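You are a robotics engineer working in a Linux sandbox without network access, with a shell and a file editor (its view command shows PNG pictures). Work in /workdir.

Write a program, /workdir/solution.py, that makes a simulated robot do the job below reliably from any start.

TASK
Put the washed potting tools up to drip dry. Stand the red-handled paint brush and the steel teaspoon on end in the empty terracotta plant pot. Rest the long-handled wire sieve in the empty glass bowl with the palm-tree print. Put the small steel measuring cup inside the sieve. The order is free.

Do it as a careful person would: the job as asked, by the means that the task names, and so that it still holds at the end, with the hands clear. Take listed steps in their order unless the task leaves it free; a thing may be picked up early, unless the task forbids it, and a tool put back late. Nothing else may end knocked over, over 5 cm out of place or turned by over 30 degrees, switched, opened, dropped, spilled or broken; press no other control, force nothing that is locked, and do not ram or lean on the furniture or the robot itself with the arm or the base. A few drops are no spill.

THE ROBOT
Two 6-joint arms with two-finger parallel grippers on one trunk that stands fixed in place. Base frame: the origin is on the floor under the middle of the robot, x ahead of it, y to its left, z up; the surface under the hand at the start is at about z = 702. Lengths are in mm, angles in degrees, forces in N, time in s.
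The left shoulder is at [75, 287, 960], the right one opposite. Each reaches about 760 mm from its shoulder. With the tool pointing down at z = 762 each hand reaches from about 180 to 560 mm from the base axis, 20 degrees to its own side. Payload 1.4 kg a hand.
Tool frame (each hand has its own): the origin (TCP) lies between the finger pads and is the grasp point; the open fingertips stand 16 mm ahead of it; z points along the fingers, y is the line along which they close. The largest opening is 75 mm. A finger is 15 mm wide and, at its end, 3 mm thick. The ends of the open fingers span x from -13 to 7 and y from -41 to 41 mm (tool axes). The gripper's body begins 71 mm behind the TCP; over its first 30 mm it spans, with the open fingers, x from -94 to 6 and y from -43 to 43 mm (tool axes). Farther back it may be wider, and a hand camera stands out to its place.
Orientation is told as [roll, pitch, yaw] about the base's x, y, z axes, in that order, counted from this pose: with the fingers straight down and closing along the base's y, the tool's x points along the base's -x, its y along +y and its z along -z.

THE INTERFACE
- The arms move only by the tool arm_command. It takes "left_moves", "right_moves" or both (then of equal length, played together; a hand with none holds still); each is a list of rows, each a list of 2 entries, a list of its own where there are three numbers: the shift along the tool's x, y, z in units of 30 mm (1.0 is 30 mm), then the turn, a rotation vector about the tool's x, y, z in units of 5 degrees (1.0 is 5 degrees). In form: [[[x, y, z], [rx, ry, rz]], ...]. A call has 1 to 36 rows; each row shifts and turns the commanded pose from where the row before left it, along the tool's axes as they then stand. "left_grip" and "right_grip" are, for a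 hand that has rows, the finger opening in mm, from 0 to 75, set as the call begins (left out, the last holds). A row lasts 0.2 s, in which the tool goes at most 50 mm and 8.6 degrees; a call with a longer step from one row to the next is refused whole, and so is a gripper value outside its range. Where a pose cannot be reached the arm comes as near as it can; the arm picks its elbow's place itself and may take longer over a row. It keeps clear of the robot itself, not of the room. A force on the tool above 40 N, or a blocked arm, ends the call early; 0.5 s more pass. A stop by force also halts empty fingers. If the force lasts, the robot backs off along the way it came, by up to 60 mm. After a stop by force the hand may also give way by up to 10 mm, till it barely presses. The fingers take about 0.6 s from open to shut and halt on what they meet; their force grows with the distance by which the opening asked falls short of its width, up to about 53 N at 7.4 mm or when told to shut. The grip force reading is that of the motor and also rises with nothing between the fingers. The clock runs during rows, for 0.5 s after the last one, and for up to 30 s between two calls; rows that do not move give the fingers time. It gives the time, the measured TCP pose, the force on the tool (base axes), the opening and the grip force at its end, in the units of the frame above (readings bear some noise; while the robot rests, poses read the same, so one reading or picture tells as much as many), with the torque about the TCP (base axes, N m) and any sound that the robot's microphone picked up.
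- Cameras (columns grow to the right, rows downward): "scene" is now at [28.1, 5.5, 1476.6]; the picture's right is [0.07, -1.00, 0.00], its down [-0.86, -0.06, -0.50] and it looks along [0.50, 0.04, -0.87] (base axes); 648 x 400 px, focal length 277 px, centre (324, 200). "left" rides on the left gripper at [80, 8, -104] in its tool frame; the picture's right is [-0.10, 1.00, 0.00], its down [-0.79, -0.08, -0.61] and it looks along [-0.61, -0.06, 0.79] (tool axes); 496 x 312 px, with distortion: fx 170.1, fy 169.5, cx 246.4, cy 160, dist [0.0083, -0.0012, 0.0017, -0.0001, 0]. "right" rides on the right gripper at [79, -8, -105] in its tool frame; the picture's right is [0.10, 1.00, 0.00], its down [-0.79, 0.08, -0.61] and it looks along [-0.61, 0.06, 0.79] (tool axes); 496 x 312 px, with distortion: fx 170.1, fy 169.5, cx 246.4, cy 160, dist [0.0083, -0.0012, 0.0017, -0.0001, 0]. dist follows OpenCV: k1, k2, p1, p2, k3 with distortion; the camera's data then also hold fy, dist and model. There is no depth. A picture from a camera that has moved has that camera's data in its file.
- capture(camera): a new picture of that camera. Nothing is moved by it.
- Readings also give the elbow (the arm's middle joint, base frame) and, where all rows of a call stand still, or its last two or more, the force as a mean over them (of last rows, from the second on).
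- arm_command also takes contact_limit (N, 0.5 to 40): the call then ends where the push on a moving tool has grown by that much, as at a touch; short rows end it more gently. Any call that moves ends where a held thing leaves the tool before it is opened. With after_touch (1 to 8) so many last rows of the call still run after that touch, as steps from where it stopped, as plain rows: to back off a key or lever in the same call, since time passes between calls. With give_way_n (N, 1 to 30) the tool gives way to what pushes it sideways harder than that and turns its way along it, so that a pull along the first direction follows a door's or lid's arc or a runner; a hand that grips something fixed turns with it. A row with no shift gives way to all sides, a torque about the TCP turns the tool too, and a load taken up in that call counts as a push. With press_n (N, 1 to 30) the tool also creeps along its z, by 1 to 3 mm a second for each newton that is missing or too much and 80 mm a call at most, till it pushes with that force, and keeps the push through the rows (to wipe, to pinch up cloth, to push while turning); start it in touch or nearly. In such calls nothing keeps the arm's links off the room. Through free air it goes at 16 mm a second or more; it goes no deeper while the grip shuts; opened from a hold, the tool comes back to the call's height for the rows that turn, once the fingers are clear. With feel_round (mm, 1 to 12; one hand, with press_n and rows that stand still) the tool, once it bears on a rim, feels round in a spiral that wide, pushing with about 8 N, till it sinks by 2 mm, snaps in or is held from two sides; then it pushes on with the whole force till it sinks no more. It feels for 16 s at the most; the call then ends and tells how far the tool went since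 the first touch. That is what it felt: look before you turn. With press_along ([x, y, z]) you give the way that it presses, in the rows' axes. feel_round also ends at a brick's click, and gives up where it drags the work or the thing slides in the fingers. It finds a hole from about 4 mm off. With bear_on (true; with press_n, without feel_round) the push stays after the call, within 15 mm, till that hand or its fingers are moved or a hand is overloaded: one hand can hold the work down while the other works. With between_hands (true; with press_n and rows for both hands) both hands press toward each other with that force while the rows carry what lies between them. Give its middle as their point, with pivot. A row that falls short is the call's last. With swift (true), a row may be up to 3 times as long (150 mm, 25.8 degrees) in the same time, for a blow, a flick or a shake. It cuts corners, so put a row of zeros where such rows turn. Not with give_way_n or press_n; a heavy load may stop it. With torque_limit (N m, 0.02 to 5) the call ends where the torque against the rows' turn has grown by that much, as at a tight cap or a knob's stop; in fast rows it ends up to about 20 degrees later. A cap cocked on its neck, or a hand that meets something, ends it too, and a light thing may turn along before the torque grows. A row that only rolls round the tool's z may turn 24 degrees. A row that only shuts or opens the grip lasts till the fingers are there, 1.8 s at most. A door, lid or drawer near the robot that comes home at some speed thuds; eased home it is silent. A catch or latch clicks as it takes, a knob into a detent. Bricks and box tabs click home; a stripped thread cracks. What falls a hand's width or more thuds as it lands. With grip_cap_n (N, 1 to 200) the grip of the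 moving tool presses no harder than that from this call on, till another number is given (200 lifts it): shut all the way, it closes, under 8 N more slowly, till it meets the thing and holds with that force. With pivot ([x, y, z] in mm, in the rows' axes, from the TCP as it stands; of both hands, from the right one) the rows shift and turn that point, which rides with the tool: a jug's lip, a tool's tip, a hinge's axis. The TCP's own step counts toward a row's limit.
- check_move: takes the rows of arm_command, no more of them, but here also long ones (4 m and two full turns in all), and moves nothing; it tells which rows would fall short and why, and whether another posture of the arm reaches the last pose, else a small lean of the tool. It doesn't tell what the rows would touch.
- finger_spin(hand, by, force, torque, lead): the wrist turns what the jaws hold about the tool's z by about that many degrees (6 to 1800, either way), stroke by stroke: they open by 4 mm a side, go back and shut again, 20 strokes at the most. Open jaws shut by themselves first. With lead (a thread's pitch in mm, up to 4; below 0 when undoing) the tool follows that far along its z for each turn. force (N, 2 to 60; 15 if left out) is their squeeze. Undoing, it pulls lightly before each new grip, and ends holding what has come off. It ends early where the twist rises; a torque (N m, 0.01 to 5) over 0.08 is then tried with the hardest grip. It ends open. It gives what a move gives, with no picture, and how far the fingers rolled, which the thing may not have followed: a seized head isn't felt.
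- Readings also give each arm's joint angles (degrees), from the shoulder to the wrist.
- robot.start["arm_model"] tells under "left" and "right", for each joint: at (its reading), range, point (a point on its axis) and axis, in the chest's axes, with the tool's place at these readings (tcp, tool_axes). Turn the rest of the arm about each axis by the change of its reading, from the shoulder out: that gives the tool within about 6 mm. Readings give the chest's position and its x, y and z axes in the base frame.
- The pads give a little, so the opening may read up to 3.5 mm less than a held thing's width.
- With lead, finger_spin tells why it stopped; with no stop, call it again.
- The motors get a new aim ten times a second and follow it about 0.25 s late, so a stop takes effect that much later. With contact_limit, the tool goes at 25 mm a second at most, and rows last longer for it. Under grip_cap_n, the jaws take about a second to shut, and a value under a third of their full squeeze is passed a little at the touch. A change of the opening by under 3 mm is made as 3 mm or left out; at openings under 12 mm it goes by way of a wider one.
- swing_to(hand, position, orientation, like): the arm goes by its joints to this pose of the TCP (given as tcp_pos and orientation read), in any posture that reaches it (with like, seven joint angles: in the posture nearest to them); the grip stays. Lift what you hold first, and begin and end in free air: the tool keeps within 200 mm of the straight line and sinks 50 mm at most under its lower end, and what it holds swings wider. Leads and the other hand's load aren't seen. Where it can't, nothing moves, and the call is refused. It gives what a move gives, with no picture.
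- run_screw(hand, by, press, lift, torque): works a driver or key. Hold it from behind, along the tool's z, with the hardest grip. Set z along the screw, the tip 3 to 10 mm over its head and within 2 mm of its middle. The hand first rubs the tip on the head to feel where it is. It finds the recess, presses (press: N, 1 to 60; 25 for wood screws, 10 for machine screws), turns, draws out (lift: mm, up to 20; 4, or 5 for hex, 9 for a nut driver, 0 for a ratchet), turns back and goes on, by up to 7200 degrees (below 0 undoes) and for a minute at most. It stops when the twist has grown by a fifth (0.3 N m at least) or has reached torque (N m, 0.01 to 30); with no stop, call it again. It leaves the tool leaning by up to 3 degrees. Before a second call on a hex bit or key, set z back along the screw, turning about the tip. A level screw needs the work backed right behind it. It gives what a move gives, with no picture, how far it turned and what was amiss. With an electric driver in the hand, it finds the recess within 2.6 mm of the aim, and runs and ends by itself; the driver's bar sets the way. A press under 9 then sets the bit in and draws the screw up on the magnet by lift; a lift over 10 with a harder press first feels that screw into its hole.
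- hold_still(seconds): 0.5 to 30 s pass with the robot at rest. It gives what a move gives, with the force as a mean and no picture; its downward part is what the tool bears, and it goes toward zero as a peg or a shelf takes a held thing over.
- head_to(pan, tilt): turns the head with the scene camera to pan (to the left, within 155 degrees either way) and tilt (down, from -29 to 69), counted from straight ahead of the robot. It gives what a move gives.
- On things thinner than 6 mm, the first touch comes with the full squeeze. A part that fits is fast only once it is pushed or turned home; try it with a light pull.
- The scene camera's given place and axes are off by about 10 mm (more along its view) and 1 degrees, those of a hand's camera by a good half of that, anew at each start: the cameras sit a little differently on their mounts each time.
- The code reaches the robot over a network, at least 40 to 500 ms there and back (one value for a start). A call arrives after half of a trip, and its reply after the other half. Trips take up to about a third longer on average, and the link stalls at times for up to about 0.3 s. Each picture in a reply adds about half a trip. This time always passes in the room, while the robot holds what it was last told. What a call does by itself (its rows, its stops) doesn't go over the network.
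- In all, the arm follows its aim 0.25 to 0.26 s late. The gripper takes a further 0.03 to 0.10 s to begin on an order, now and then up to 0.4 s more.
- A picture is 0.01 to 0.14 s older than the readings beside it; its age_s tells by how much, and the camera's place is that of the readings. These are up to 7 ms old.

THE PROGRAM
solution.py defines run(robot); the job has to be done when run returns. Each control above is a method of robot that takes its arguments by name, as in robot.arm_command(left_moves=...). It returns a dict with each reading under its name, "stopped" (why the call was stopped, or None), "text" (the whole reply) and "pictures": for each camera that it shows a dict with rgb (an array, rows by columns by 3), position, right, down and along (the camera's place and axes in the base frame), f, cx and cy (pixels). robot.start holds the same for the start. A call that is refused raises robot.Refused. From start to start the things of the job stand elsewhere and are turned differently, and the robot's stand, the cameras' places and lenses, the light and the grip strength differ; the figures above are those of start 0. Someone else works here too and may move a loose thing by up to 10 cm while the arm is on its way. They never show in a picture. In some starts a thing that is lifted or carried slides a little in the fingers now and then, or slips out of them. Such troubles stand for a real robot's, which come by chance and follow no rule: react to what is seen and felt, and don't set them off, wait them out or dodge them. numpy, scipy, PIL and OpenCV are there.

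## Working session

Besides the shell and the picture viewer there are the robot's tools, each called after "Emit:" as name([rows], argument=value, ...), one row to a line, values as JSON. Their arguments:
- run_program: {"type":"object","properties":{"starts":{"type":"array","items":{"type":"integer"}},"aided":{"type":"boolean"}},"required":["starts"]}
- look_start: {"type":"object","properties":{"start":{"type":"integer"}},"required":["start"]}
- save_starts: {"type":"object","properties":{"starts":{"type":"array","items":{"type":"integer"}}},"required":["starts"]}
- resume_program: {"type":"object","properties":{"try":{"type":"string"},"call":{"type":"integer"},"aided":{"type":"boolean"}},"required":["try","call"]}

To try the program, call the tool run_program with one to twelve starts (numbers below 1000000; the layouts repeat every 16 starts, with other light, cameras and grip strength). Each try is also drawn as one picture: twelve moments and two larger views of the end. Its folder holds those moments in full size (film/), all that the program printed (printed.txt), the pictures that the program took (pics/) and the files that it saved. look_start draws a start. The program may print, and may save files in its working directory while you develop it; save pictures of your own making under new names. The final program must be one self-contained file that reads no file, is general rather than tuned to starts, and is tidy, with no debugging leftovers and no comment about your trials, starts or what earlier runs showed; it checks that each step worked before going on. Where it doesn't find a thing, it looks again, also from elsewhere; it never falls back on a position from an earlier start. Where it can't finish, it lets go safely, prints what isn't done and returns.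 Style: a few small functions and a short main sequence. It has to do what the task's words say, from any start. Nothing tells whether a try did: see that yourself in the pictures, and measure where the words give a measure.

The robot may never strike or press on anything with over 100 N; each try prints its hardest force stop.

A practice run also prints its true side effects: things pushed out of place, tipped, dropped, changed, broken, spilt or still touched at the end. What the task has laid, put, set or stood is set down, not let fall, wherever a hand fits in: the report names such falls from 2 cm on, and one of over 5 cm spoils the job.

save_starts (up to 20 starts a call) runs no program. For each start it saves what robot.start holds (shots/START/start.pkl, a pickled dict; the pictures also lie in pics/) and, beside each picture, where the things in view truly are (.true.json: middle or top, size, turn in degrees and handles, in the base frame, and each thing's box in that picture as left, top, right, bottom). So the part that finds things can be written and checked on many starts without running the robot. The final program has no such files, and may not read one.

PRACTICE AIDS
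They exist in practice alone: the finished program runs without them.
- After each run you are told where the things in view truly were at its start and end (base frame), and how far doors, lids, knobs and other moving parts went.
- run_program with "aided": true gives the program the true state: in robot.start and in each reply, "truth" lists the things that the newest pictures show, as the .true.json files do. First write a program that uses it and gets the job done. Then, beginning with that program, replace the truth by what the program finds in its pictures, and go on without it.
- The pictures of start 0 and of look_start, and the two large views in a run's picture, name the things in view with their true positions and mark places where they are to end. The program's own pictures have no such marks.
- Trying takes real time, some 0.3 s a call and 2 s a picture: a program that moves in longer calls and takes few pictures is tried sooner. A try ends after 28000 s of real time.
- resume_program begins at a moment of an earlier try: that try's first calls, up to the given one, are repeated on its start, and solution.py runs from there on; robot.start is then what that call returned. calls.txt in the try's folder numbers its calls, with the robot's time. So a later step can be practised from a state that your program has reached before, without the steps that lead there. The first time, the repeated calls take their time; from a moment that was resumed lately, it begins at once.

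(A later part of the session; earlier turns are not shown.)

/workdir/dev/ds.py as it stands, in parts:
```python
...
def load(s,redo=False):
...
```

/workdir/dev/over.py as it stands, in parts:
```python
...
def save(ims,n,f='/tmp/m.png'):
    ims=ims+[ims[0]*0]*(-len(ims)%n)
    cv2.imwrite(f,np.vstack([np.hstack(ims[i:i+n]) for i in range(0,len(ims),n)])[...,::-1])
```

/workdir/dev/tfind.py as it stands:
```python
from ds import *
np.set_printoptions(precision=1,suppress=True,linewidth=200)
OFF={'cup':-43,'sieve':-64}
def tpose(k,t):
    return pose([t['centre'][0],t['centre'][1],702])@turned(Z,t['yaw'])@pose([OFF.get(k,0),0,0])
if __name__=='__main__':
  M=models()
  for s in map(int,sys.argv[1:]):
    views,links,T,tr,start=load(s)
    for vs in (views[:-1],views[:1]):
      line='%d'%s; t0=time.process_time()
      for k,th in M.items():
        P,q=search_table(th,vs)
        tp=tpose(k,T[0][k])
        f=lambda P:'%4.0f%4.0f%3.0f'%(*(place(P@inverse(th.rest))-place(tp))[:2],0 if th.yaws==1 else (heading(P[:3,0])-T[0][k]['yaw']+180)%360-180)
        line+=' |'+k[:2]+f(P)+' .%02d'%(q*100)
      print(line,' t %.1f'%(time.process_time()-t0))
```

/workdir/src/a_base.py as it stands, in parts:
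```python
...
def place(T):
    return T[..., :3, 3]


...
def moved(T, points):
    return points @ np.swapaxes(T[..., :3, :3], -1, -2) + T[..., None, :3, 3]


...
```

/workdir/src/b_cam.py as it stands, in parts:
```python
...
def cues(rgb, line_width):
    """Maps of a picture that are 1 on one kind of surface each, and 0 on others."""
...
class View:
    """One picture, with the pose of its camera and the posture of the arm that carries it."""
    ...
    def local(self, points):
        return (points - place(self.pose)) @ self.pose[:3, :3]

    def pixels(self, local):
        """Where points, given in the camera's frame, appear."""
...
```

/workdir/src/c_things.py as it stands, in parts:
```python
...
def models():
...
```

View /workdir/runs/005_start2/film.png

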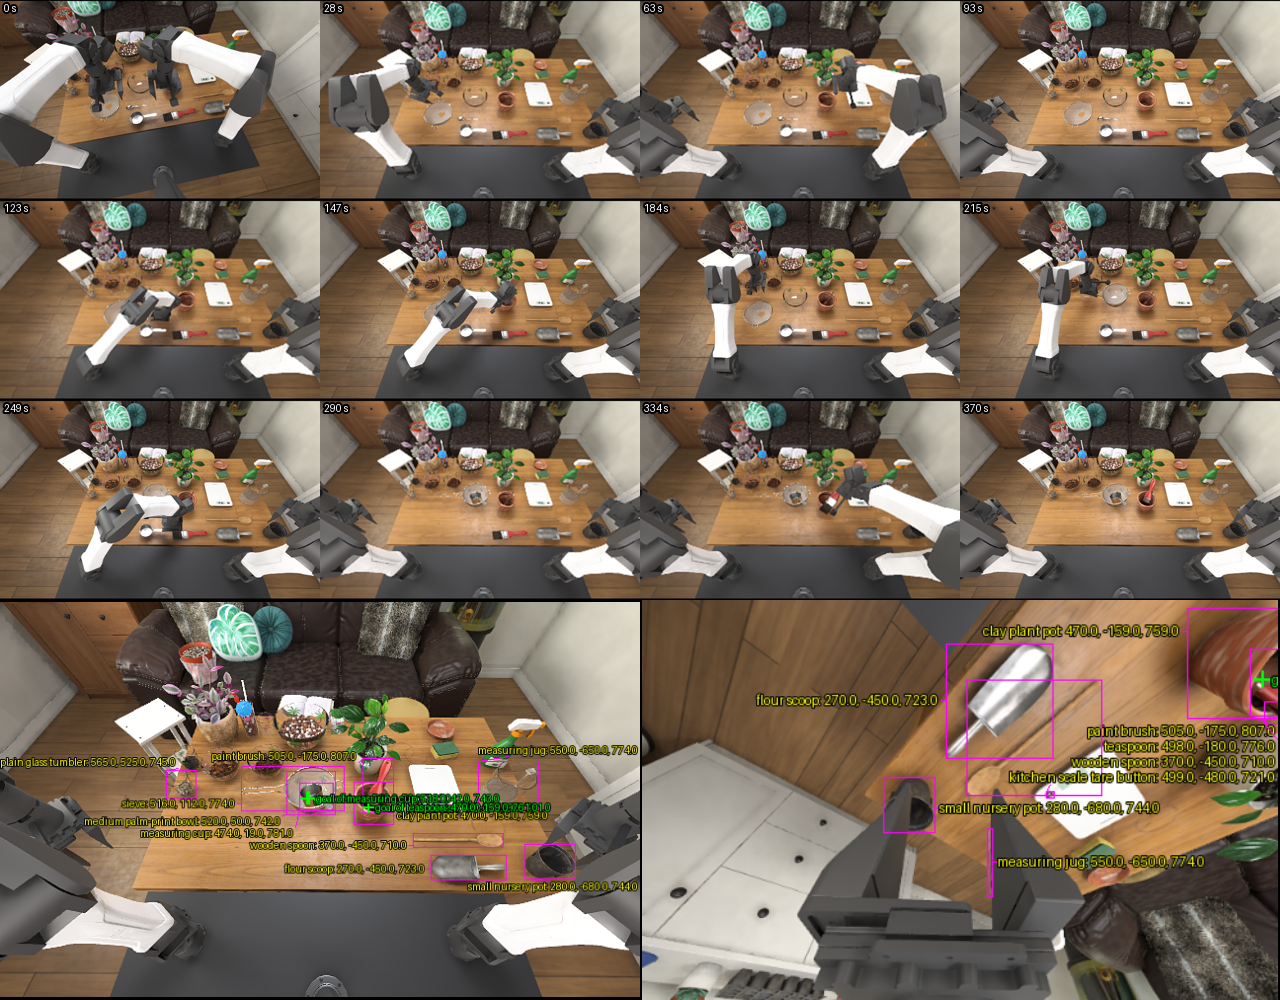

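```bash
cd /workdir; cut -c1-230 runs/005_start2/log.txt
```

```text
 32  92.3 cal [254  62  98 124  95 120 106 117  56  81  47  93  87] [-0.3 -0.2  0.5 -1.7 -0.4  1.2  2.6 -4.8 -2.2] [-0.5  0.3  0.  -1.3 -0.7  2.3 -0.2 -6.7  0.5]
 32  92.3 table plant pot q0.24 (0.18/1.00 0.12/0.30 0.00/0.00) mid [ 475.8 -164.8  763.9] yaw 0 tilt 0 TRUE d[ 5.8 -5.8  4.9] yaw 115.0 tilt 0 foot [702.0, 817.0]
 32  92.3 table glass bowl q0.32 (0.33/1.00 0.28/0.61 0.21/0.89) mid [526.3  44.2 746.5] yaw -1 tilt 0 TRUE d[ 6.3 -5.8  4.5] yaw -90.0 tilt 0 foot [702.0, 783.0]
 32  92.3 table teaspoon q0.25 (0.15/1.00 0.15/1.00 0.00/0.00) mid [381.   93.8 709. ] yaw 92 tilt 0 TRUE d[ 6.  -5.2  0. ] yaw 92.0 tilt 0 foot [702.0, 716.0]
 32  92.3 table sieve q0.21 (0.13/1.00 0.34/0.93 0.28/0.74) mid [453.9 273.9 737.9] yaw -0 tilt 5 TRUE d[  3.9  -6.1 -10.1] yaw 0.0 tilt 0 foot [702.0, 795.0]
 32  92.3 table measuring cup q0.46 (0.17/1.00 0.31/0.45 0.00/0.00) mid [285.9  52.5 728. ] yaw -90 tilt 0 TRUE d[ 5.9 -5.5  0. ] yaw -90.0 tilt 0 foot [702.0, 754.0]
 32  92.3 table brush q0.44 (0.38/1.00 0.00/0.00 0.00/0.00) mid [ 277.2 -181.7  710.5] yaw 95 tilt 0 TRUE d[ 6.2 -7.7  0.5] yaw 95.0 tilt 0 foot [702.0, 719.0]
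 32  92.3 plan teaspoon left cost 4.3 grasp x-27 tilt 20 cant -0 cam +1 q [ 46.  67.  67.  62. 104. -42.] -> [ 49.  54.  83. -16.  94.   1.] [ 492.4 -181.3  783.8]
 33 108.2 grip 26 -> 26.0 0.1 F [1.3 0.6 0.5]
 36 115.5 nudge teaspoon q0.33 (0.15/0.61 0.43/1.00) mid [380.2  91.7 709. ] yaw 92 tilt 0 TRUE d[ 5.2 -7.3  0. ] yaw 92.0 tilt 0 foot [702.0, 716.0]
 37 119.0    slow lag [ 0.2  0.9  0.1 -0.2  0.3 -0.3] z 747.8 F [0.5 0.6 1.6]
 38 120.5    slow lag [ 0.1  0.9 -0.3 -0.1  0.1 -0.3] z 731.2 F [-2.2  3.5  1.4]
 39 121.7    slow lag [ 0.1  0.7 -0.4 -0.2  0.1 -0.2] z 724.4 F [-3.8  4.5  2. ]
 40 123.1    slow lag [ 0.2  0.6 -0.2 -0.2  0.  -0.1] z 720.6 F [-1.3  1.8  0.4]
 40 123.1 lowered [ 1.3 -0.   0.1] [-0.2 -0.  -0.1]
 42 125.5 grip 0 -> 6.4 56.5 F [-0.9  1.7  1.7]
 46 136.4 hand teaspoon q0.16 (0.19/0.22 0.15/0.54) mid [ 480.  -167.   953.1] yaw 144 tilt 81 TRUE d[1.  1.  7.1] yaw 128.0 tilt 80 foot [876.0, 1016.0]
 46 136.4     hold change [  2.1  -1.1 -11.4] r[ 0.1 -3.  -1.9]
 46 136.4 nudge plant pot q0.19 (0.19/0.69 0.00/0.00) mid [ 477.2 -165.5  763.9] yaw 2 tilt 0 TRUE d[ 7.2 -6.5  4.9] yaw 115.0 tilt 0 foot [702.0, 817.0]
 47 142.2    slow lag [-0.   0.8  0.1 -0.3 -0.  -0.1] z 855.6 F [ 3.  -3.7  1.6]
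 48 144.0    slow lag [-0.2  1.2 -0.5 -0.  -0.1  0. ] z 823.0 F [-0.8 -1.1  1.8]
 49 145.3    slow lag [-0.1  1.  -0.8  0.   0.1  0.1] z 811.0 F [-2.8  2.8  1.9]
 50 146.6    slow lag [-0.2  1.1 -0.9  0.2  0.   0.1] z 811.3 F [ 1.  -1.1 -0.2]
 50 146.6 lowered [-0.3 -0.3  1.3] [-0.  -0.2  0. ]
 52 146.6 hand teaspoon q0.02 (0.11/0.07 0.01/0.54) mid [ 488.2 -174.9  779.2] yaw 137 tilt 82 TRUE d[0.2 1.1 1.2] yaw 124.0 tilt 79 foot [708.0, 848.0]
 52 146.6     hold change [5.7 1.  0.5] r[-2.7 -1.7 -1.3]
 53 149.5 grip 26 -> 26.4 0.1 F [-3.8  3.9  2.1]
 54 151.5    slow lag [ 0.2 -0.7 -0.  -0.3  0.2  0.4] z 819.0 F [ 3.7 -4.  -2.4]
 59 168.5 vessel teaspoon q0.14 (0.02/0.85 0.23/1.00) mid [ 488.8 -177.5  782.7] yaw 130 tilt 78 TRUE d[-4.2  4.5  6.7] yaw 126.0 tilt 71 foot [707.0, 844.0]
 60 176.7 plan sieve left cost 0.8 grasp x130 tilt 10 cant 0 cam -1 q [ 3. 59. 64. 54. 91.  1.] -> [ 12.  56.  66.  61.  97. 100.] [526.2  39.9 712.1]
 61 178.7 grip 45 -> 45.2 0.1 F [2.3 1.1 0.4]
 64 183.8 nudge sieve q0.28 (0.17/0.64 0.38/0.73) mid [454.4 273.9 737.9] yaw -0 tilt 5 TRUE d[  4.4  -6.1 -10.1] yaw 0.0 tilt 0 foot [702.0, 795.0]
 65 187.1    slow lag [ 0.1  0.8  0.3 -0.3  0.   0.3] z 794.4 F [-6.8  0.3  2.1]
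 66 188.6    slow lag [ 0.1  0.8  0.4 -0.3  0.1  0.3] z 779.1 F [-0.5 -0.5  2.2]
 67 189.8    slow lag [ 0.1  1.   0.1 -0.1  0.2  0.2] z 771.7 F [0.2 0.2 2.1]
 68 191.1    slow lag [ 0.1  1.1 -0.3  0.3  0.2  0.1] z 766.0 F [-1.7  0.2  1.4]
 68 191.1 lowered [-0.2 -0.2 -0.7] [ 0.1 -0.1 -0.1]
 70 193.5 grip 0 -> 25.6 57.3 F [-5.3  1.   1.3]
 74 203.6 hand sieve q0.33 (0.19/0.47 0.47/0.46) mid [526.8 117.8 824.4] yaw 88 tilt 5 TRUE d[  9.8  -6.2 -12.6] yaw 89.0 tilt 10 foot [759.0, 914.0]
 74 203.6     hold change [-1.8 -1.   2.7] r[ 4.1 -6.7 -0.2]
 74 203.6 nudge glass bowl q0.42 (0.52/0.33 0.28/0.24) mid [523.1  43.9 746.5] yaw -9 tilt 0 TRUE d[ 3.1 -6.1  4.5] yaw -90.0 tilt 0 foot [702.0, 783.0]
 77 206.8 hand sieve q0.32 (0.18/0.55 0.48/0.47) mid [520.1 108.2 827.9] yaw 91 tilt 3 TRUE d[ 10.1  -5.8 -11.1] yaw 91.0 tilt 6 foot [775.0, 902.0]
 77 206.8     hold change [0.3 0.6 0.8] r[-0.1  1.5  0.2]
 77 206.8 nudge glass bowl q0.38 (0.49/0.36 0.27/0.32) mid [524.4  43.6 746.5] yaw -9 tilt 0 TRUE d[ 4.4 -6.4  4.5] yaw -90.0 tilt 0 foot [702.0, 783.0]
 78 210.4    slow lag [ 0.1  0.5  0.1 -0.2 -1.3  0.4] z 813.1 F [ 3.4 -0.7  1.3]
 79 211.8    slow lag [ 0.2  1.  -0.4 -0.1 -1.1  0.2] z 797.9 F [-6.   0.3  2.1]
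 80 213.3    slow lag [ 0.3  1.6  0.1 -1.1 -0.6  0.4] z 795.9 F [-12.    1.7   4.1]
 81 214.8    slow lag [ 0.5  2.1  0.9 -2.3  0.1  0.9] z 791.5 F [-1.3  1.1  5.8]
 81 214.8 lowered [ 0.5 -0.4  8.1] [-0.   0.7  0.3]
 83 214.8 hand sieve q0.33 (0.17/0.50 0.49/0.47) mid [525.  102.9 762.9] yaw 91 tilt 6 TRUE d[  9.   -9.1 -11.1] yaw 91.0 tilt 4 foot [722.0, 827.0]
 83 214.8     hold change [ 0.2 -0.6 -1. ] r[-0.4  2.6 -0.6]
 84 217.8 grip 45 -> 44.4 0.1 F [-1.1  1.2  2.8]
 85 219.8    slow lag [ 0.1 -0.7 -0.9  0.5 -0.   0.1] z 801.0 F [ 4.  -1.4 -2.5]
 89 231.9 vessel sieve q0.33 (0.19/0.33 0.40/0.64) mid [522.6 103.9 765.4] yaw 92 tilt 5 TRUE d[ 6.6 -8.1 -8.6] yaw 92.0 tilt 3 foot [722.0, 826.0]
 90 239.1 plan measuring cup left cost 1.0 grasp x107 tilt 0 cant 0 cam -1 q [ 58.  46.  92.  43.  90. -34.] -> [  40.   53.   61.   67.   74. -105.] [512.1  28.3 745.5]
 91 241.1 grip 45 -> 44.4 0.1 F [2.4 0.5 0.6]
 94 248.4 nudge measuring cup q0.43 (0.19/0.43 0.60/0.65) mid [285.9  49.8 728. ] yaw -90 tilt 0 TRUE d[ 5.9 -8.2  0. ] yaw -90.0 tilt 0 foot [702.0, 754.0]
 95 251.5    slow lag [ 0.   1.  -0.2  0.2 -0.1 -0.1] z 782.8 F [-0.3  0.4  2.4]
 96 252.9    slow lag [-0.   0.7 -0.1 -0.1 -0.1  0.1] z 766.9 F [-0.1  1.1  1.9]
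 97 254.2    slow lag [-0.   0.6  0.1 -0.1 -0.2  0.2] z 761.2 F [-0.7  1.1  1.6]
 98 255.4    slow lag [ 0.   0.6  0.3 -0.3 -0.2  0.2] z 756.8 F [-0.1  0.5  1.2]
 98 255.4 lowered [ 0.5 -0.3  0.8] [-0.  0. -0.]
100 257.8 grip 0 -> 19.6 56.8 F [-0.3 -0.5  1.8]
103 265.1 hand measuring cup q0.66 (0.00/0.00 0.66/0.46) mid [490.8  -3.3 881.7] yaw -146 tilt 19 TRUE d[ 6.8 -7.3 -4.3] yaw -146.0 tilt 16 foot [835.0, 936.0]
103 265.1     hold change [-1.3 -1.4  1.7] r[-1.3 -2.2 -0. ]
104 269.4    slow lag [-0.1  0.1 -1.   0.4  0.4  0. ] z 848.3 F [ 1.3 -0.5 -0.9]
105 270.7    slow lag [ 0.   0.   0.7 -0.7  0.6  0.2] z 847.1 F [ 6.3 -4.3  0.8]
106 272.2    slow lag [ 0.1  0.3 -0.4  0.1  0.4  0.3] z 830.4 F [-4.5  3.6 -0.8]
107 273.4    slow lag [ 0.1  0.7 -0.7 -0.   0.3  0.4] z 830.9 F [-4.   3.9 -0.2]
107 273.4 lowered [-0.5  0.9  2.5] [0.  0.2 0.1]
109 273.4 hand measuring cup q0.27 (0.00/0.00 0.27/0.46) mid [489.7  15.6 787.7] yaw -144 tilt 6 TRUE d[14.7 -3.4  3.7] yaw -144.0 tilt 17 foot [733.0, 835.0]
109 273.4     hold change [ 1.7 -0.2  8.8] r[-0.  11.9  0.7]
110 276.9 grip 45 -> 45.6 0.1 F [0.9 0.2 0.6]
111 278.9    slow lag [-0.3 -0.4 -0.1 -0.   0.1 -0.2] z 863.0 F [-2.9  2.1 -0.7]
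116 295.6 vessel measuring cup q0.22 (0.11/0.88 0.31/1.00) mid [480.3  12.2 781.6] yaw -147 tilt 21 TRUE d[ 6.3 -6.8  0.6] yaw -144.0 tilt 20 foot [727.0, 835.0]
117 302.8 plan brush right cost 8.9 grasp x-32 tilt 0 cant 0 cam +1 q [ 13.  27. 146.   8.  91.  95.] -> [ 26.  28. 140. -57. 126.  18.] [ 510.4 -190.6  821.7]
117 302.8 plan brush right cost 13.1 grasp x-32 tilt 0 cant 0 cam +1 q [ 13.  27. 146.   8.  91.  95.] -> [ 41.  35. 127.  19.  91. -41.] [ 277.2 -181.2  702. ]
118 311.4 grip 55 -> 55.2 0.1 F [ 0.4  0.1 -0.8]
121 315.9 nudge brush q0.53 (0.33/0.72 0.72/0.76) mid [ 274.9 -180.5  710.5] yaw 95 tilt 0 TRUE d[ 3.9 -6.5  0.5] yaw 95.0 tilt 0 foot [702.0, 719.0]
122 319.0    slow lag [ 0.3  0.6  0.2 -0.2  0.4  0.6] z 744.5 F [-2.5 -2.2  3. ]
123 320.5    slow lag [ 0.4  0.4  0.2 -0.7  0.5  0.3] z 731.6 F [-1.4  0.5  1.8]
124 321.9    slow lag [ 0.4  0.4  0.1 -0.1  0.4  0.1] z 724.7 F [1.  1.7 0.3]
125 323.1    slow lag [ 0.1  0.8  0.  -0.1  0.2 -0.2] z 721.0 F [-0.8 -1.6  1.5]
125 323.1 lowered [0.8 0.5 1. ] [-0.3 -0.2 -0. ]
127 325.5 grip 0 -> 21.6 56.9 F [-0.8 -2.   2.5]
131 337.5 hand brush q0.64 (0.35/0.20 0.78/0.43) mid [ 501.  -193.3  999.9] yaw 142 tilt 73 TRUE d[ 9.  -6.3  0.9] yaw 144.0 tilt 73 foot [889.0, 1108.0]
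131 337.5     hold change [-1.9 -0.6  3.7] r[-2.5  0.5 -0.1]
131 337.5 nudge plant pot q0.23 (0.23/0.70 0.00/0.00) mid [ 477.1 -167.1  763.9] yaw 8 tilt 0 TRUE d[ 7.1 -8.1  4.9] yaw 115.0 tilt 0 foot [702.0, 817.0]
132 343.3    slow lag [ 0.   0.5  0.2 -1.4  0.  -0. ] z 889.2 F [-0.6  0.9  2.2]
133 345.0    slow lag [ 0.   0.3  0.2 -1.   0.1  0.2] z 867.5 F [ 0.7 -0.3 -1.1]
134 346.3    slow lag [ 0.   0.4  0.2 -1.3  0.3  0.4] z 860.6 F [-0.2  2.2  4.6]
135 347.5    slow lag [ 0.1  0.6  0.2 -1.7  0.4  0.2] z 856.3 F [ 0.6 -0.1  1.5]
135 347.5 lowered [-0.2  0.1  0.2] [-0.   0.2  0.1]
137 347.5 hand brush q0.14 (0.36/0.26 0.01/0.45) mid [ 513.5 -187.2  820. ] yaw 145 tilt 76 TRUE d[16.5 -8.2 -3. ] yaw 145.0 tilt 74 foot [712.0, 933.0]
137 347.5     hold change [3.  2.6 8.6] r[ 2.  -2.3 -1.8]
138 350.5 grip 55 -> 54.8 0.1 F [ 0.4 -0.5  1.9]
139 352.5    slow lag [ 0.4 -0.6  0.4 -0.3  0.4  0.2] z 864.1 F [ 2.9  0.3 -2.8]
143 363.8 vessel brush q0.20 (0.13/0.48 0.24/0.82) mid [ 499.4 -182.6  815.7] yaw 114 tilt 73 TRUE d[-5.6 -7.6  8.7] yaw 153.0 tilt 59 foot [707.0, 907.0]
144 370.3 cpu 26
```

```bash
cd /workdir; grep -v "slow lag" runs/005_start3/log.txt | cut -c1-260 | head -60; sed -n 36,62p runs/005_start3/calls.txt | cut -c1-150
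```

```text
 32  96.7 cal [448  57 127 134 213 123 167 136 235 183 307 200 136] [  0.2  -0.1  -0.2  -5.5  -0.3   0.9 -18.2   0.6  -2. ] [-1.6  0.7  0.7  2.8 -1.6  2.3 14.8  1.7  1.4]
 32  96.7 table plant pot q0.23 (0.21/1.00 0.23/0.27 0.26/0.41) mid [ 558.9 -242.   763.9] yaw 4 tilt 0 TRUE d[-0.1 -2.   4.9] yaw -162.0 tilt 0 foot [702.0, 817.0]
 32  96.7 table glass bowl q0.34 (0.36/1.00 0.43/0.31 0.33/0.88) mid [621.1  -2.9 746.5] yaw -2 tilt 0 TRUE d[ 1.1 -2.9  4.5] yaw -90.0 tilt 0 foot [702.0, 783.0]
 32  96.7 table teaspoon q0.36 (0.23/1.00 0.19/1.00 0.53/1.00) mid [471.9  18.  709. ] yaw -90 tilt 0 TRUE d[ 1.9 -2.   0. ] yaw -90.0 tilt 0 foot [702.0, 716.0]
 32  96.7 table sieve q0.18 (0.16/1.00 0.19/0.99 0.29/0.77) mid [470.3 221.3 737.9] yaw -2 tilt 5 TRUE d[  2.3  -2.7 -10.1] yaw -1.0 tilt 0 foot [702.0, 795.0]
 32  96.7 table measuring cup q0.41 (0.30/1.00 0.25/0.28 0.00/0.00) mid [342.6  33.9 728. ] yaw -85 tilt 0 TRUE d[ 1.6 -0.1  0. ] yaw -85.0 tilt 0 foot [702.0, 754.0]
 32  96.7 table brush q0.48 (0.40/1.00 0.24/0.46 0.00/0.00) mid [ 369.2 -186.9  710.5] yaw -122 tilt 0 TRUE d[1.2 2.1 0.5] yaw -121.0 tilt 0 foot [702.0, 719.0]
 32  96.7 plan teaspoon right cost 5.5 grasp x14 tilt -30 cant -8 cam -1 q [ 25.  64.  78.  30.  61. 111.] -> [ 14.  40.  99.  -1. 114.  16.] [ 589.2 -247.8  779.1]
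 33 115.4 grip 26 -> 25.7 0.0 F [ 1.4 -1.5  0.5]
 36 122.4 nudge teaspoon q0.39 (0.21/1.00 0.57/1.00) mid [472.5  21.2 709. ] yaw -91 tilt 0 TRUE d[2.5 1.2 0. ] yaw -90.0 tilt 0 foot [702.0, 716.0]
 40 131.3 lowered [0.7 0.9 0.8] [-0.2  0.4 -0.1]
 42 134.0 grip 0 -> 4.7 60.3 F [-2.  -0.3  1.5]
 43 136.9 !! arm_command stopped in row 7 (right hand): the held thing left the tool; the commanded pose is now the measured one | ["right joints allow a turn about the tool's z of: [0.0, -230.0]", 'head pan, tilt: [0.0, 57.0]', 'stopped in row 7 (right hand):
 44 144.8 plan teaspoon right cost 7.1 grasp x14 tilt -30 cant -8 cam -1 q [ 26.  64.  78.  29.  61. 111.] -> [ 14.  40.  99.  -1. 114.  16.] [ 589.2 -247.8  779.1]
 44 144.8 plan teaspoon right cost 8.3 grasp x15 tilt -10 cant 0 cam +1 q [ 40.  69.  55.  46.  84. -52.] -> [ 38.  61.  70.  44.  82. -85.] [455.2 -11.9 702. ]
 45 153.8 grip 26 -> 26.1 0.1 F [ 1.6 -2.3  1.1]
 48 160.7 nudge teaspoon q0.35 (0.20/1.00 0.51/1.00) mid [466.5  35.9 709. ] yaw -84 tilt 0 TRUE d[ 2.5 -0.1  0. ] yaw -82.0 tilt 18 foot [698.0, 721.0]
 52 169.8 lowered [1.1 1.9 2.3] [-0.2  0.2 -0.4]
 54 172.4 grip 0 -> 4.7 60.2 F [-3.2 -1.7  1.6]
 58 184.8 hand teaspoon q0.50 (0.00/0.00 0.50/0.52) mid [ 581.7 -246.1  918.6] yaw 26 tilt 83 TRUE d[  2.7  -8.1 -12.4] yaw 2.0 tilt 70 foot [862.0, 1000.0]
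 58 184.8     hold change [10.4 -0.3  7.6] r[  2.5 -13.   -2.9]
 58 184.8 nudge plant pot q0.25 (0.20/0.80 0.36/0.40) mid [ 561.7 -246.   763.9] yaw 2 tilt 0 TRUE d[ 2.7 -6.   4.9] yaw -162.0 tilt 0 foot [702.0, 817.0]
 61 189.2 hand teaspoon q0.63 (0.00/0.00 0.63/0.41) mid [ 591.7 -252.8  840.3] yaw 159 tilt 107 TRUE d[12.7 -8.8 -6.7] yaw -13.0 tilt 58 foot [784.0, 911.0]
 61 189.2     hold change [1.4 0.8 1.6] r[ -1.  -35.2   1.1]
 61 189.2 nudge plant pot q0.24 (0.23/0.63 0.25/0.82) mid [ 555.4 -244.   763.9] yaw -1 tilt 0 TRUE d[-3.6 -4.   4.9] yaw -162.0 tilt 0 foot [702.0, 817.0]
 64 195.2 hand teaspoon q0.39 (-0.01/0.35 0.59/0.72) mid [ 586.8 -240.1  908.9] yaw -122 tilt 93 TRUE d[  2.8   0.9 -17.1] yaw -27.0 tilt 47 foot [869.0, 983.0]
 64 195.2     hold change [25.  -2.1  7.8] r[-0.1  3.  -0.9]
 64 195.2 nudge plant pot q0.19 (0.23/0.93 0.14/0.65) mid [ 561.1 -241.9  763.9] yaw 0 tilt 0 TRUE d[ 2.1 -1.9  4.9] yaw -162.0 tilt 0 foot [702.0, 817.0]
 65 198.3 !! arm_command stopped in row 3 (right hand): the force on the tool passed its limit at 40 N (the readings are from after the stop); the commanded pose is now the measured one | ["right joints allow a turn about the tool's z of: [90.0, -140.0]", 'hea
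 66 204.1 plan teaspoon right cost 3.5 grasp x12 tilt -20 cant 0 cam -1 q [ 31.  61.  79.  28.  73. 112.] -> [ 10.  37. 115. -28.  98.   3.] [ 592.1 -241.9  779.1]
 67 207.2 grip 26 -> 25.4 0.0 F [ 1.9 -1.1  1.1]
 70 214.8 nudge teaspoon q0.00 (0.00/0.96 0.01/0.83) mid [466.4  34.6 709. ] yaw -93 tilt 0 TRUE d[219.4 517.6 702. ] yaw -38.0 tilt 5 foot [-1.0, 15.0]
 70 214.8 table teaspoon q0.09 (0.08/1.00 0.10/1.00) mid [358.3  42.  709. ] yaw -84 tilt 0 TRUE d[111.3 525.  702. ] yaw -38.0 tilt 5 foot [-1.0, 15.0]
 71 224.3 plan sieve left cost 5.3 grasp x128 tilt 18 cant -24 cam -1 q [ 1. 60. 65. 47. 66. -2.] -> [ 20.  67.  48.  54. 114. 104.] [621.2  -7.2 712.1]
 72 226.6 grip 45 -> 44.9 0.1 F [-0.6  0.3  0.3]
 75 231.9 nudge sieve q0.22 (0.14/0.81 0.33/0.57) mid [472.8 221.7 737.9] yaw -3 tilt 5 TRUE d[  4.8  -2.3 -10.1] yaw -1.0 tilt 0 foot [702.0, 795.0]
 79 239.8 lowered [-0.6 -0.8 -1.3] [-0.1  0.4 -0.1]
 81 242.9 grip 0 -> 5.9 60.1 F [-2.  -0.4  1. ]
 85 254.3 hand sieve q0.06 (0.01/0.42 0.14/0.29) mid [623.6  47.7 840.7] yaw 96 tilt 4 TRUE d[ 73.6 -31.3 -23.3] yaw 70.0 tilt 61 foot [744.0, 984.0]
 85 254.3     hold change [18.7 -2.7  1.2] r[ 1.6 -7.4 -2. ]
 85 254.3 nudge glass bowl q0.33 (0.45/0.51 -0.07/0.16) mid [614.7  -0.3 746.5] yaw -3 tilt 0 TRUE d[-5.3 -0.3  4.5] yaw -90.0 tilt 0 foot [702.0, 783.0]
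 89 264.6 lowered [-0.2 -0.7  0.2] [0.2 0.  0.2]
 91 264.6 hand sieve q0.05 (0.03/0.39 0.08/0.30) mid [629.8  74.6 731.7] yaw 101 tilt 11 TRUE d[ 69.8 -16.4 -56.3] yaw 64.0 tilt 60 foot [645.0, 931.0]
 91 264.6     hold change [ 0.1 -2.7  2.6] r[  0.3 -15.8  -3.5]
 92 268.3 grip 45 -> 44.5 0.1 F [-0.4  0.8  0.1]
 97 283.5 vessel sieve q0.10 (0.17/0.31 0.07/0.84) mid [613.8  63.  751.6] yaw 101 tilt 6 TRUE d[  7.8   5.  -24.4] yaw 89.0 tilt 40 foot [647.0, 905.0]
 98 291.2 plan measuring cup right cost 2.1 grasp x119 tilt -30 cant 0 cam +1 q [ 39.  32. 120.   7.  67. -56.] -> [32. 52. 67. 38. 96. -5.] [614.6  -9.8 730.5]
 99 293.4 grip 45 -> 44.5 0.0 F [ 0.2 -1.2  0.8]
102 301.5 nudge measuring cup q0.36 (0.27/0.86 0.44/0.88) mid [342.1  36.4 728. ] yaw -85 tilt 0 TRUE d[1.1 2.4 0. ] yaw -85.0 tilt 0 foot [702.0, 754.0]
106 309.8 lowered [-0.5  0.2 -0.3] [ 0.1 -0.3 -0.2]
108 312.4 grip 0 -> 19.5 60.1 F [-0.7 -0.4  0.7]
111 320.5 hand measuring cup q0.24 (0.26/0.24 0.20/0.18) mid [579.   -9.  879.8] yaw -145 tilt 11 TRUE d[13.  -1.  -9.2] yaw -146.0 tilt 10 foot [848.0, 930.0]
111 320.5     hold change [-3.  -1.1  7.2] r[ 0.6 -0.5 -3.1]
115 330.1 lowered [2.7 2.2 1.4] [-0.2 -0.5 -0.1]
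117 330.1 hand measuring cup q0.14 (0.04/0.24 0.35/0.11) mid [584.1 -18.  789.5] yaw -145 tilt 10 TRUE d[  3.1   1.  -37.5] yaw -146.0 tilt 33 foot [757.0, 898.0]
117 330.1     hold change [ 9.4 -0.6 -0.5] r[ -0.4 -18.4  -3. ]
118 333.5 grip 45 -> 45.2 0.0 F [3.3 0.6 0.9]
123 349.2 vessel measuring cup q0.28 (0.23/0.95 0.32/1.00) mid [567.9 -19.3 728.9] yaw -153 tilt 10 TRUE d[ 7.9 -5.3  0.9] yaw -151.0 tilt 0 foot [702.0, 754.0]
124 357.0 plan brush right cost 0.4 grasp x-34 tilt 10 cant -0 cam +1 q [ 32.  52.  93.  40.  96. -30.] -> [  3.  31. 114. -28.  67. -17.] [ 598.  -220.6  819.3]
125 360.4 grip 55 -> 55.4 0.1 F [ 2.1 -2.3  1.9]
36 123.5 s capture
37 126.7 s arm_command
38 128.2 s arm_command
39 129.6 s arm_command
40 131.3 s arm_command
41 131.8 s capture
42 134.0 s arm_command
43 136.9 s arm_command
44 144.8 s arm_command
45 153.8 s arm_command
46 160.7 s arm_command
47 161.2 s capture
48 162.0 s capture
49 165.6 s arm_command
50 167.1 s arm_command
51 168.4 s arm_command
52 169.8 s arm_command
53 170.2 s capture
54 172.4 s arm_command
55 180.6 s arm_command
56 184.8 s arm_command
57 185.3 s capture
58 186.0 s capture
59 189.2 s arm_command
60 189.7 s capture
61 190.4 s capture
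62 195.2 s arm_command
```

View /workdir/runs/005_start3/film.png

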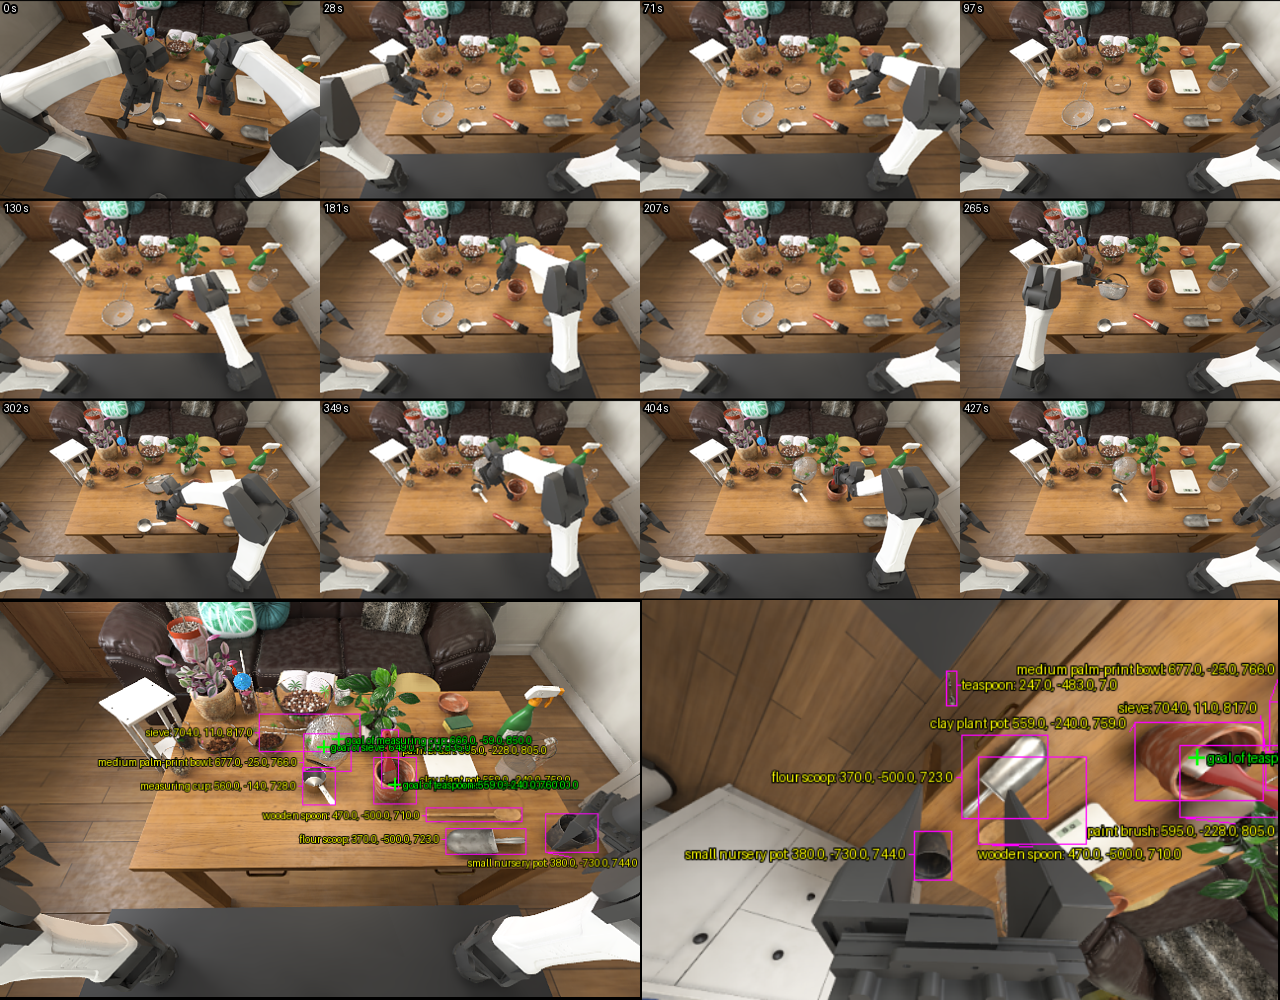

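```bash
cd /workdir; cat > dev/showfit.py <<'EOF'
from tfind import *
def loadfits(run):
    F,start=pickle.load(open('/workdir/runs/%s/fits.pkl'%run,'rb')); return F,start
def view(d):
    v=View.__new__(View); v.__dict__.update(d); v.cues=cues(v.rgb,9 if v.hand else 5)
    o=np.unpackbits(d['open'])[:v.rgb.shape[0]*v.rgb.shape[1]].reshape(v.rgb.shape[:2])
    for c in v.cues.values(): c[o==0]=np.nan
    return v
if __name__=='__main__':
    M={t.name:t for t in models()}; ims=[]
    for a in sys.argv[1:]:
        run,ns=a.split(':'); F,start=loadfits(run)
        for n in map(int,ns.split(',')):
            hits=[(f,d) for f in F for d in f[3] if d['n']==n]
            if not hits:
                p=glob.glob('/workdir/runs/%s/pics/*%03d*.png'%(run,n)); print(n,p); ims.append(cv2.resize(cv2.imread(p[0])[...,::-1],(496,312))); continue
            v=view(hits[0][1]); im=v.rgb.copy(); im[np.isnan(v.cues['red'])]//=np.array([1,1,2],np.uint8)
            A=np.eye(3)[:2]; 
            if not v.hand:
                c=np.array(v.pixels(v.local(place(hits[0][0][2][0])[None])))[:,0]; A=np.array([[2.5,0,248-2.5*c[0]],[0,2.5,170-2.5*c[1]]])
            im=cv2.warpAffine(im,A,(496,312),flags=cv2.INTER_CUBIC)
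            for f,d in hits:
                if f[2][0] is None: continue
                pts=np.concatenate([p.mean(1) for _,p in M[f[1]].edges])
                for x,y in np.array(v.pixels(v.local(moved(f[2][0],pts)))).T@A[:,:2].T+A[:,2]:
                    cv2.circle(im,(int(np.clip(x,-999,999)*8),int(np.clip(y,-999,999)*8)),6,(0,255,255),-1,cv2.LINE_AA,3)
            cv2.putText(im,'%s %d'%(run,n),(3,14),0,.5,(255,255,0),1,cv2.LINE_AA); ims.append(im)
    from over import save
    save(ims,3)
EOF
ls runs/005_start3/pics | head -40 | tr '\n' ' '; cd dev; python showfit.py 005_start3:36,48,57,58,61,64 005_start2:45,46,52,59,74,89
```

```text
000_left.json 000_left.png 000_right.json 000_right.png 000_scene.json 000_scene.png 007_left.json 007_left.png 010_left.json 010_left.png 013_left.json 013_left.png 015_left.json 015_left.png 018_left.json 018_left.png 020_left.json 020_left.png 027_right.json 027_right.png 030_right.json 030_right.png 033_right.json 033_right.png 035_right.json 035_right.png 038_right.json 038_right.png 040_right.json 040_right.png 045_scene.json 045_scene.png 050_scene.json 050_scene.png 051_right.json 051_right.png 057_right.json 057_right.png 066_scene.json 066_scene.png 
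```

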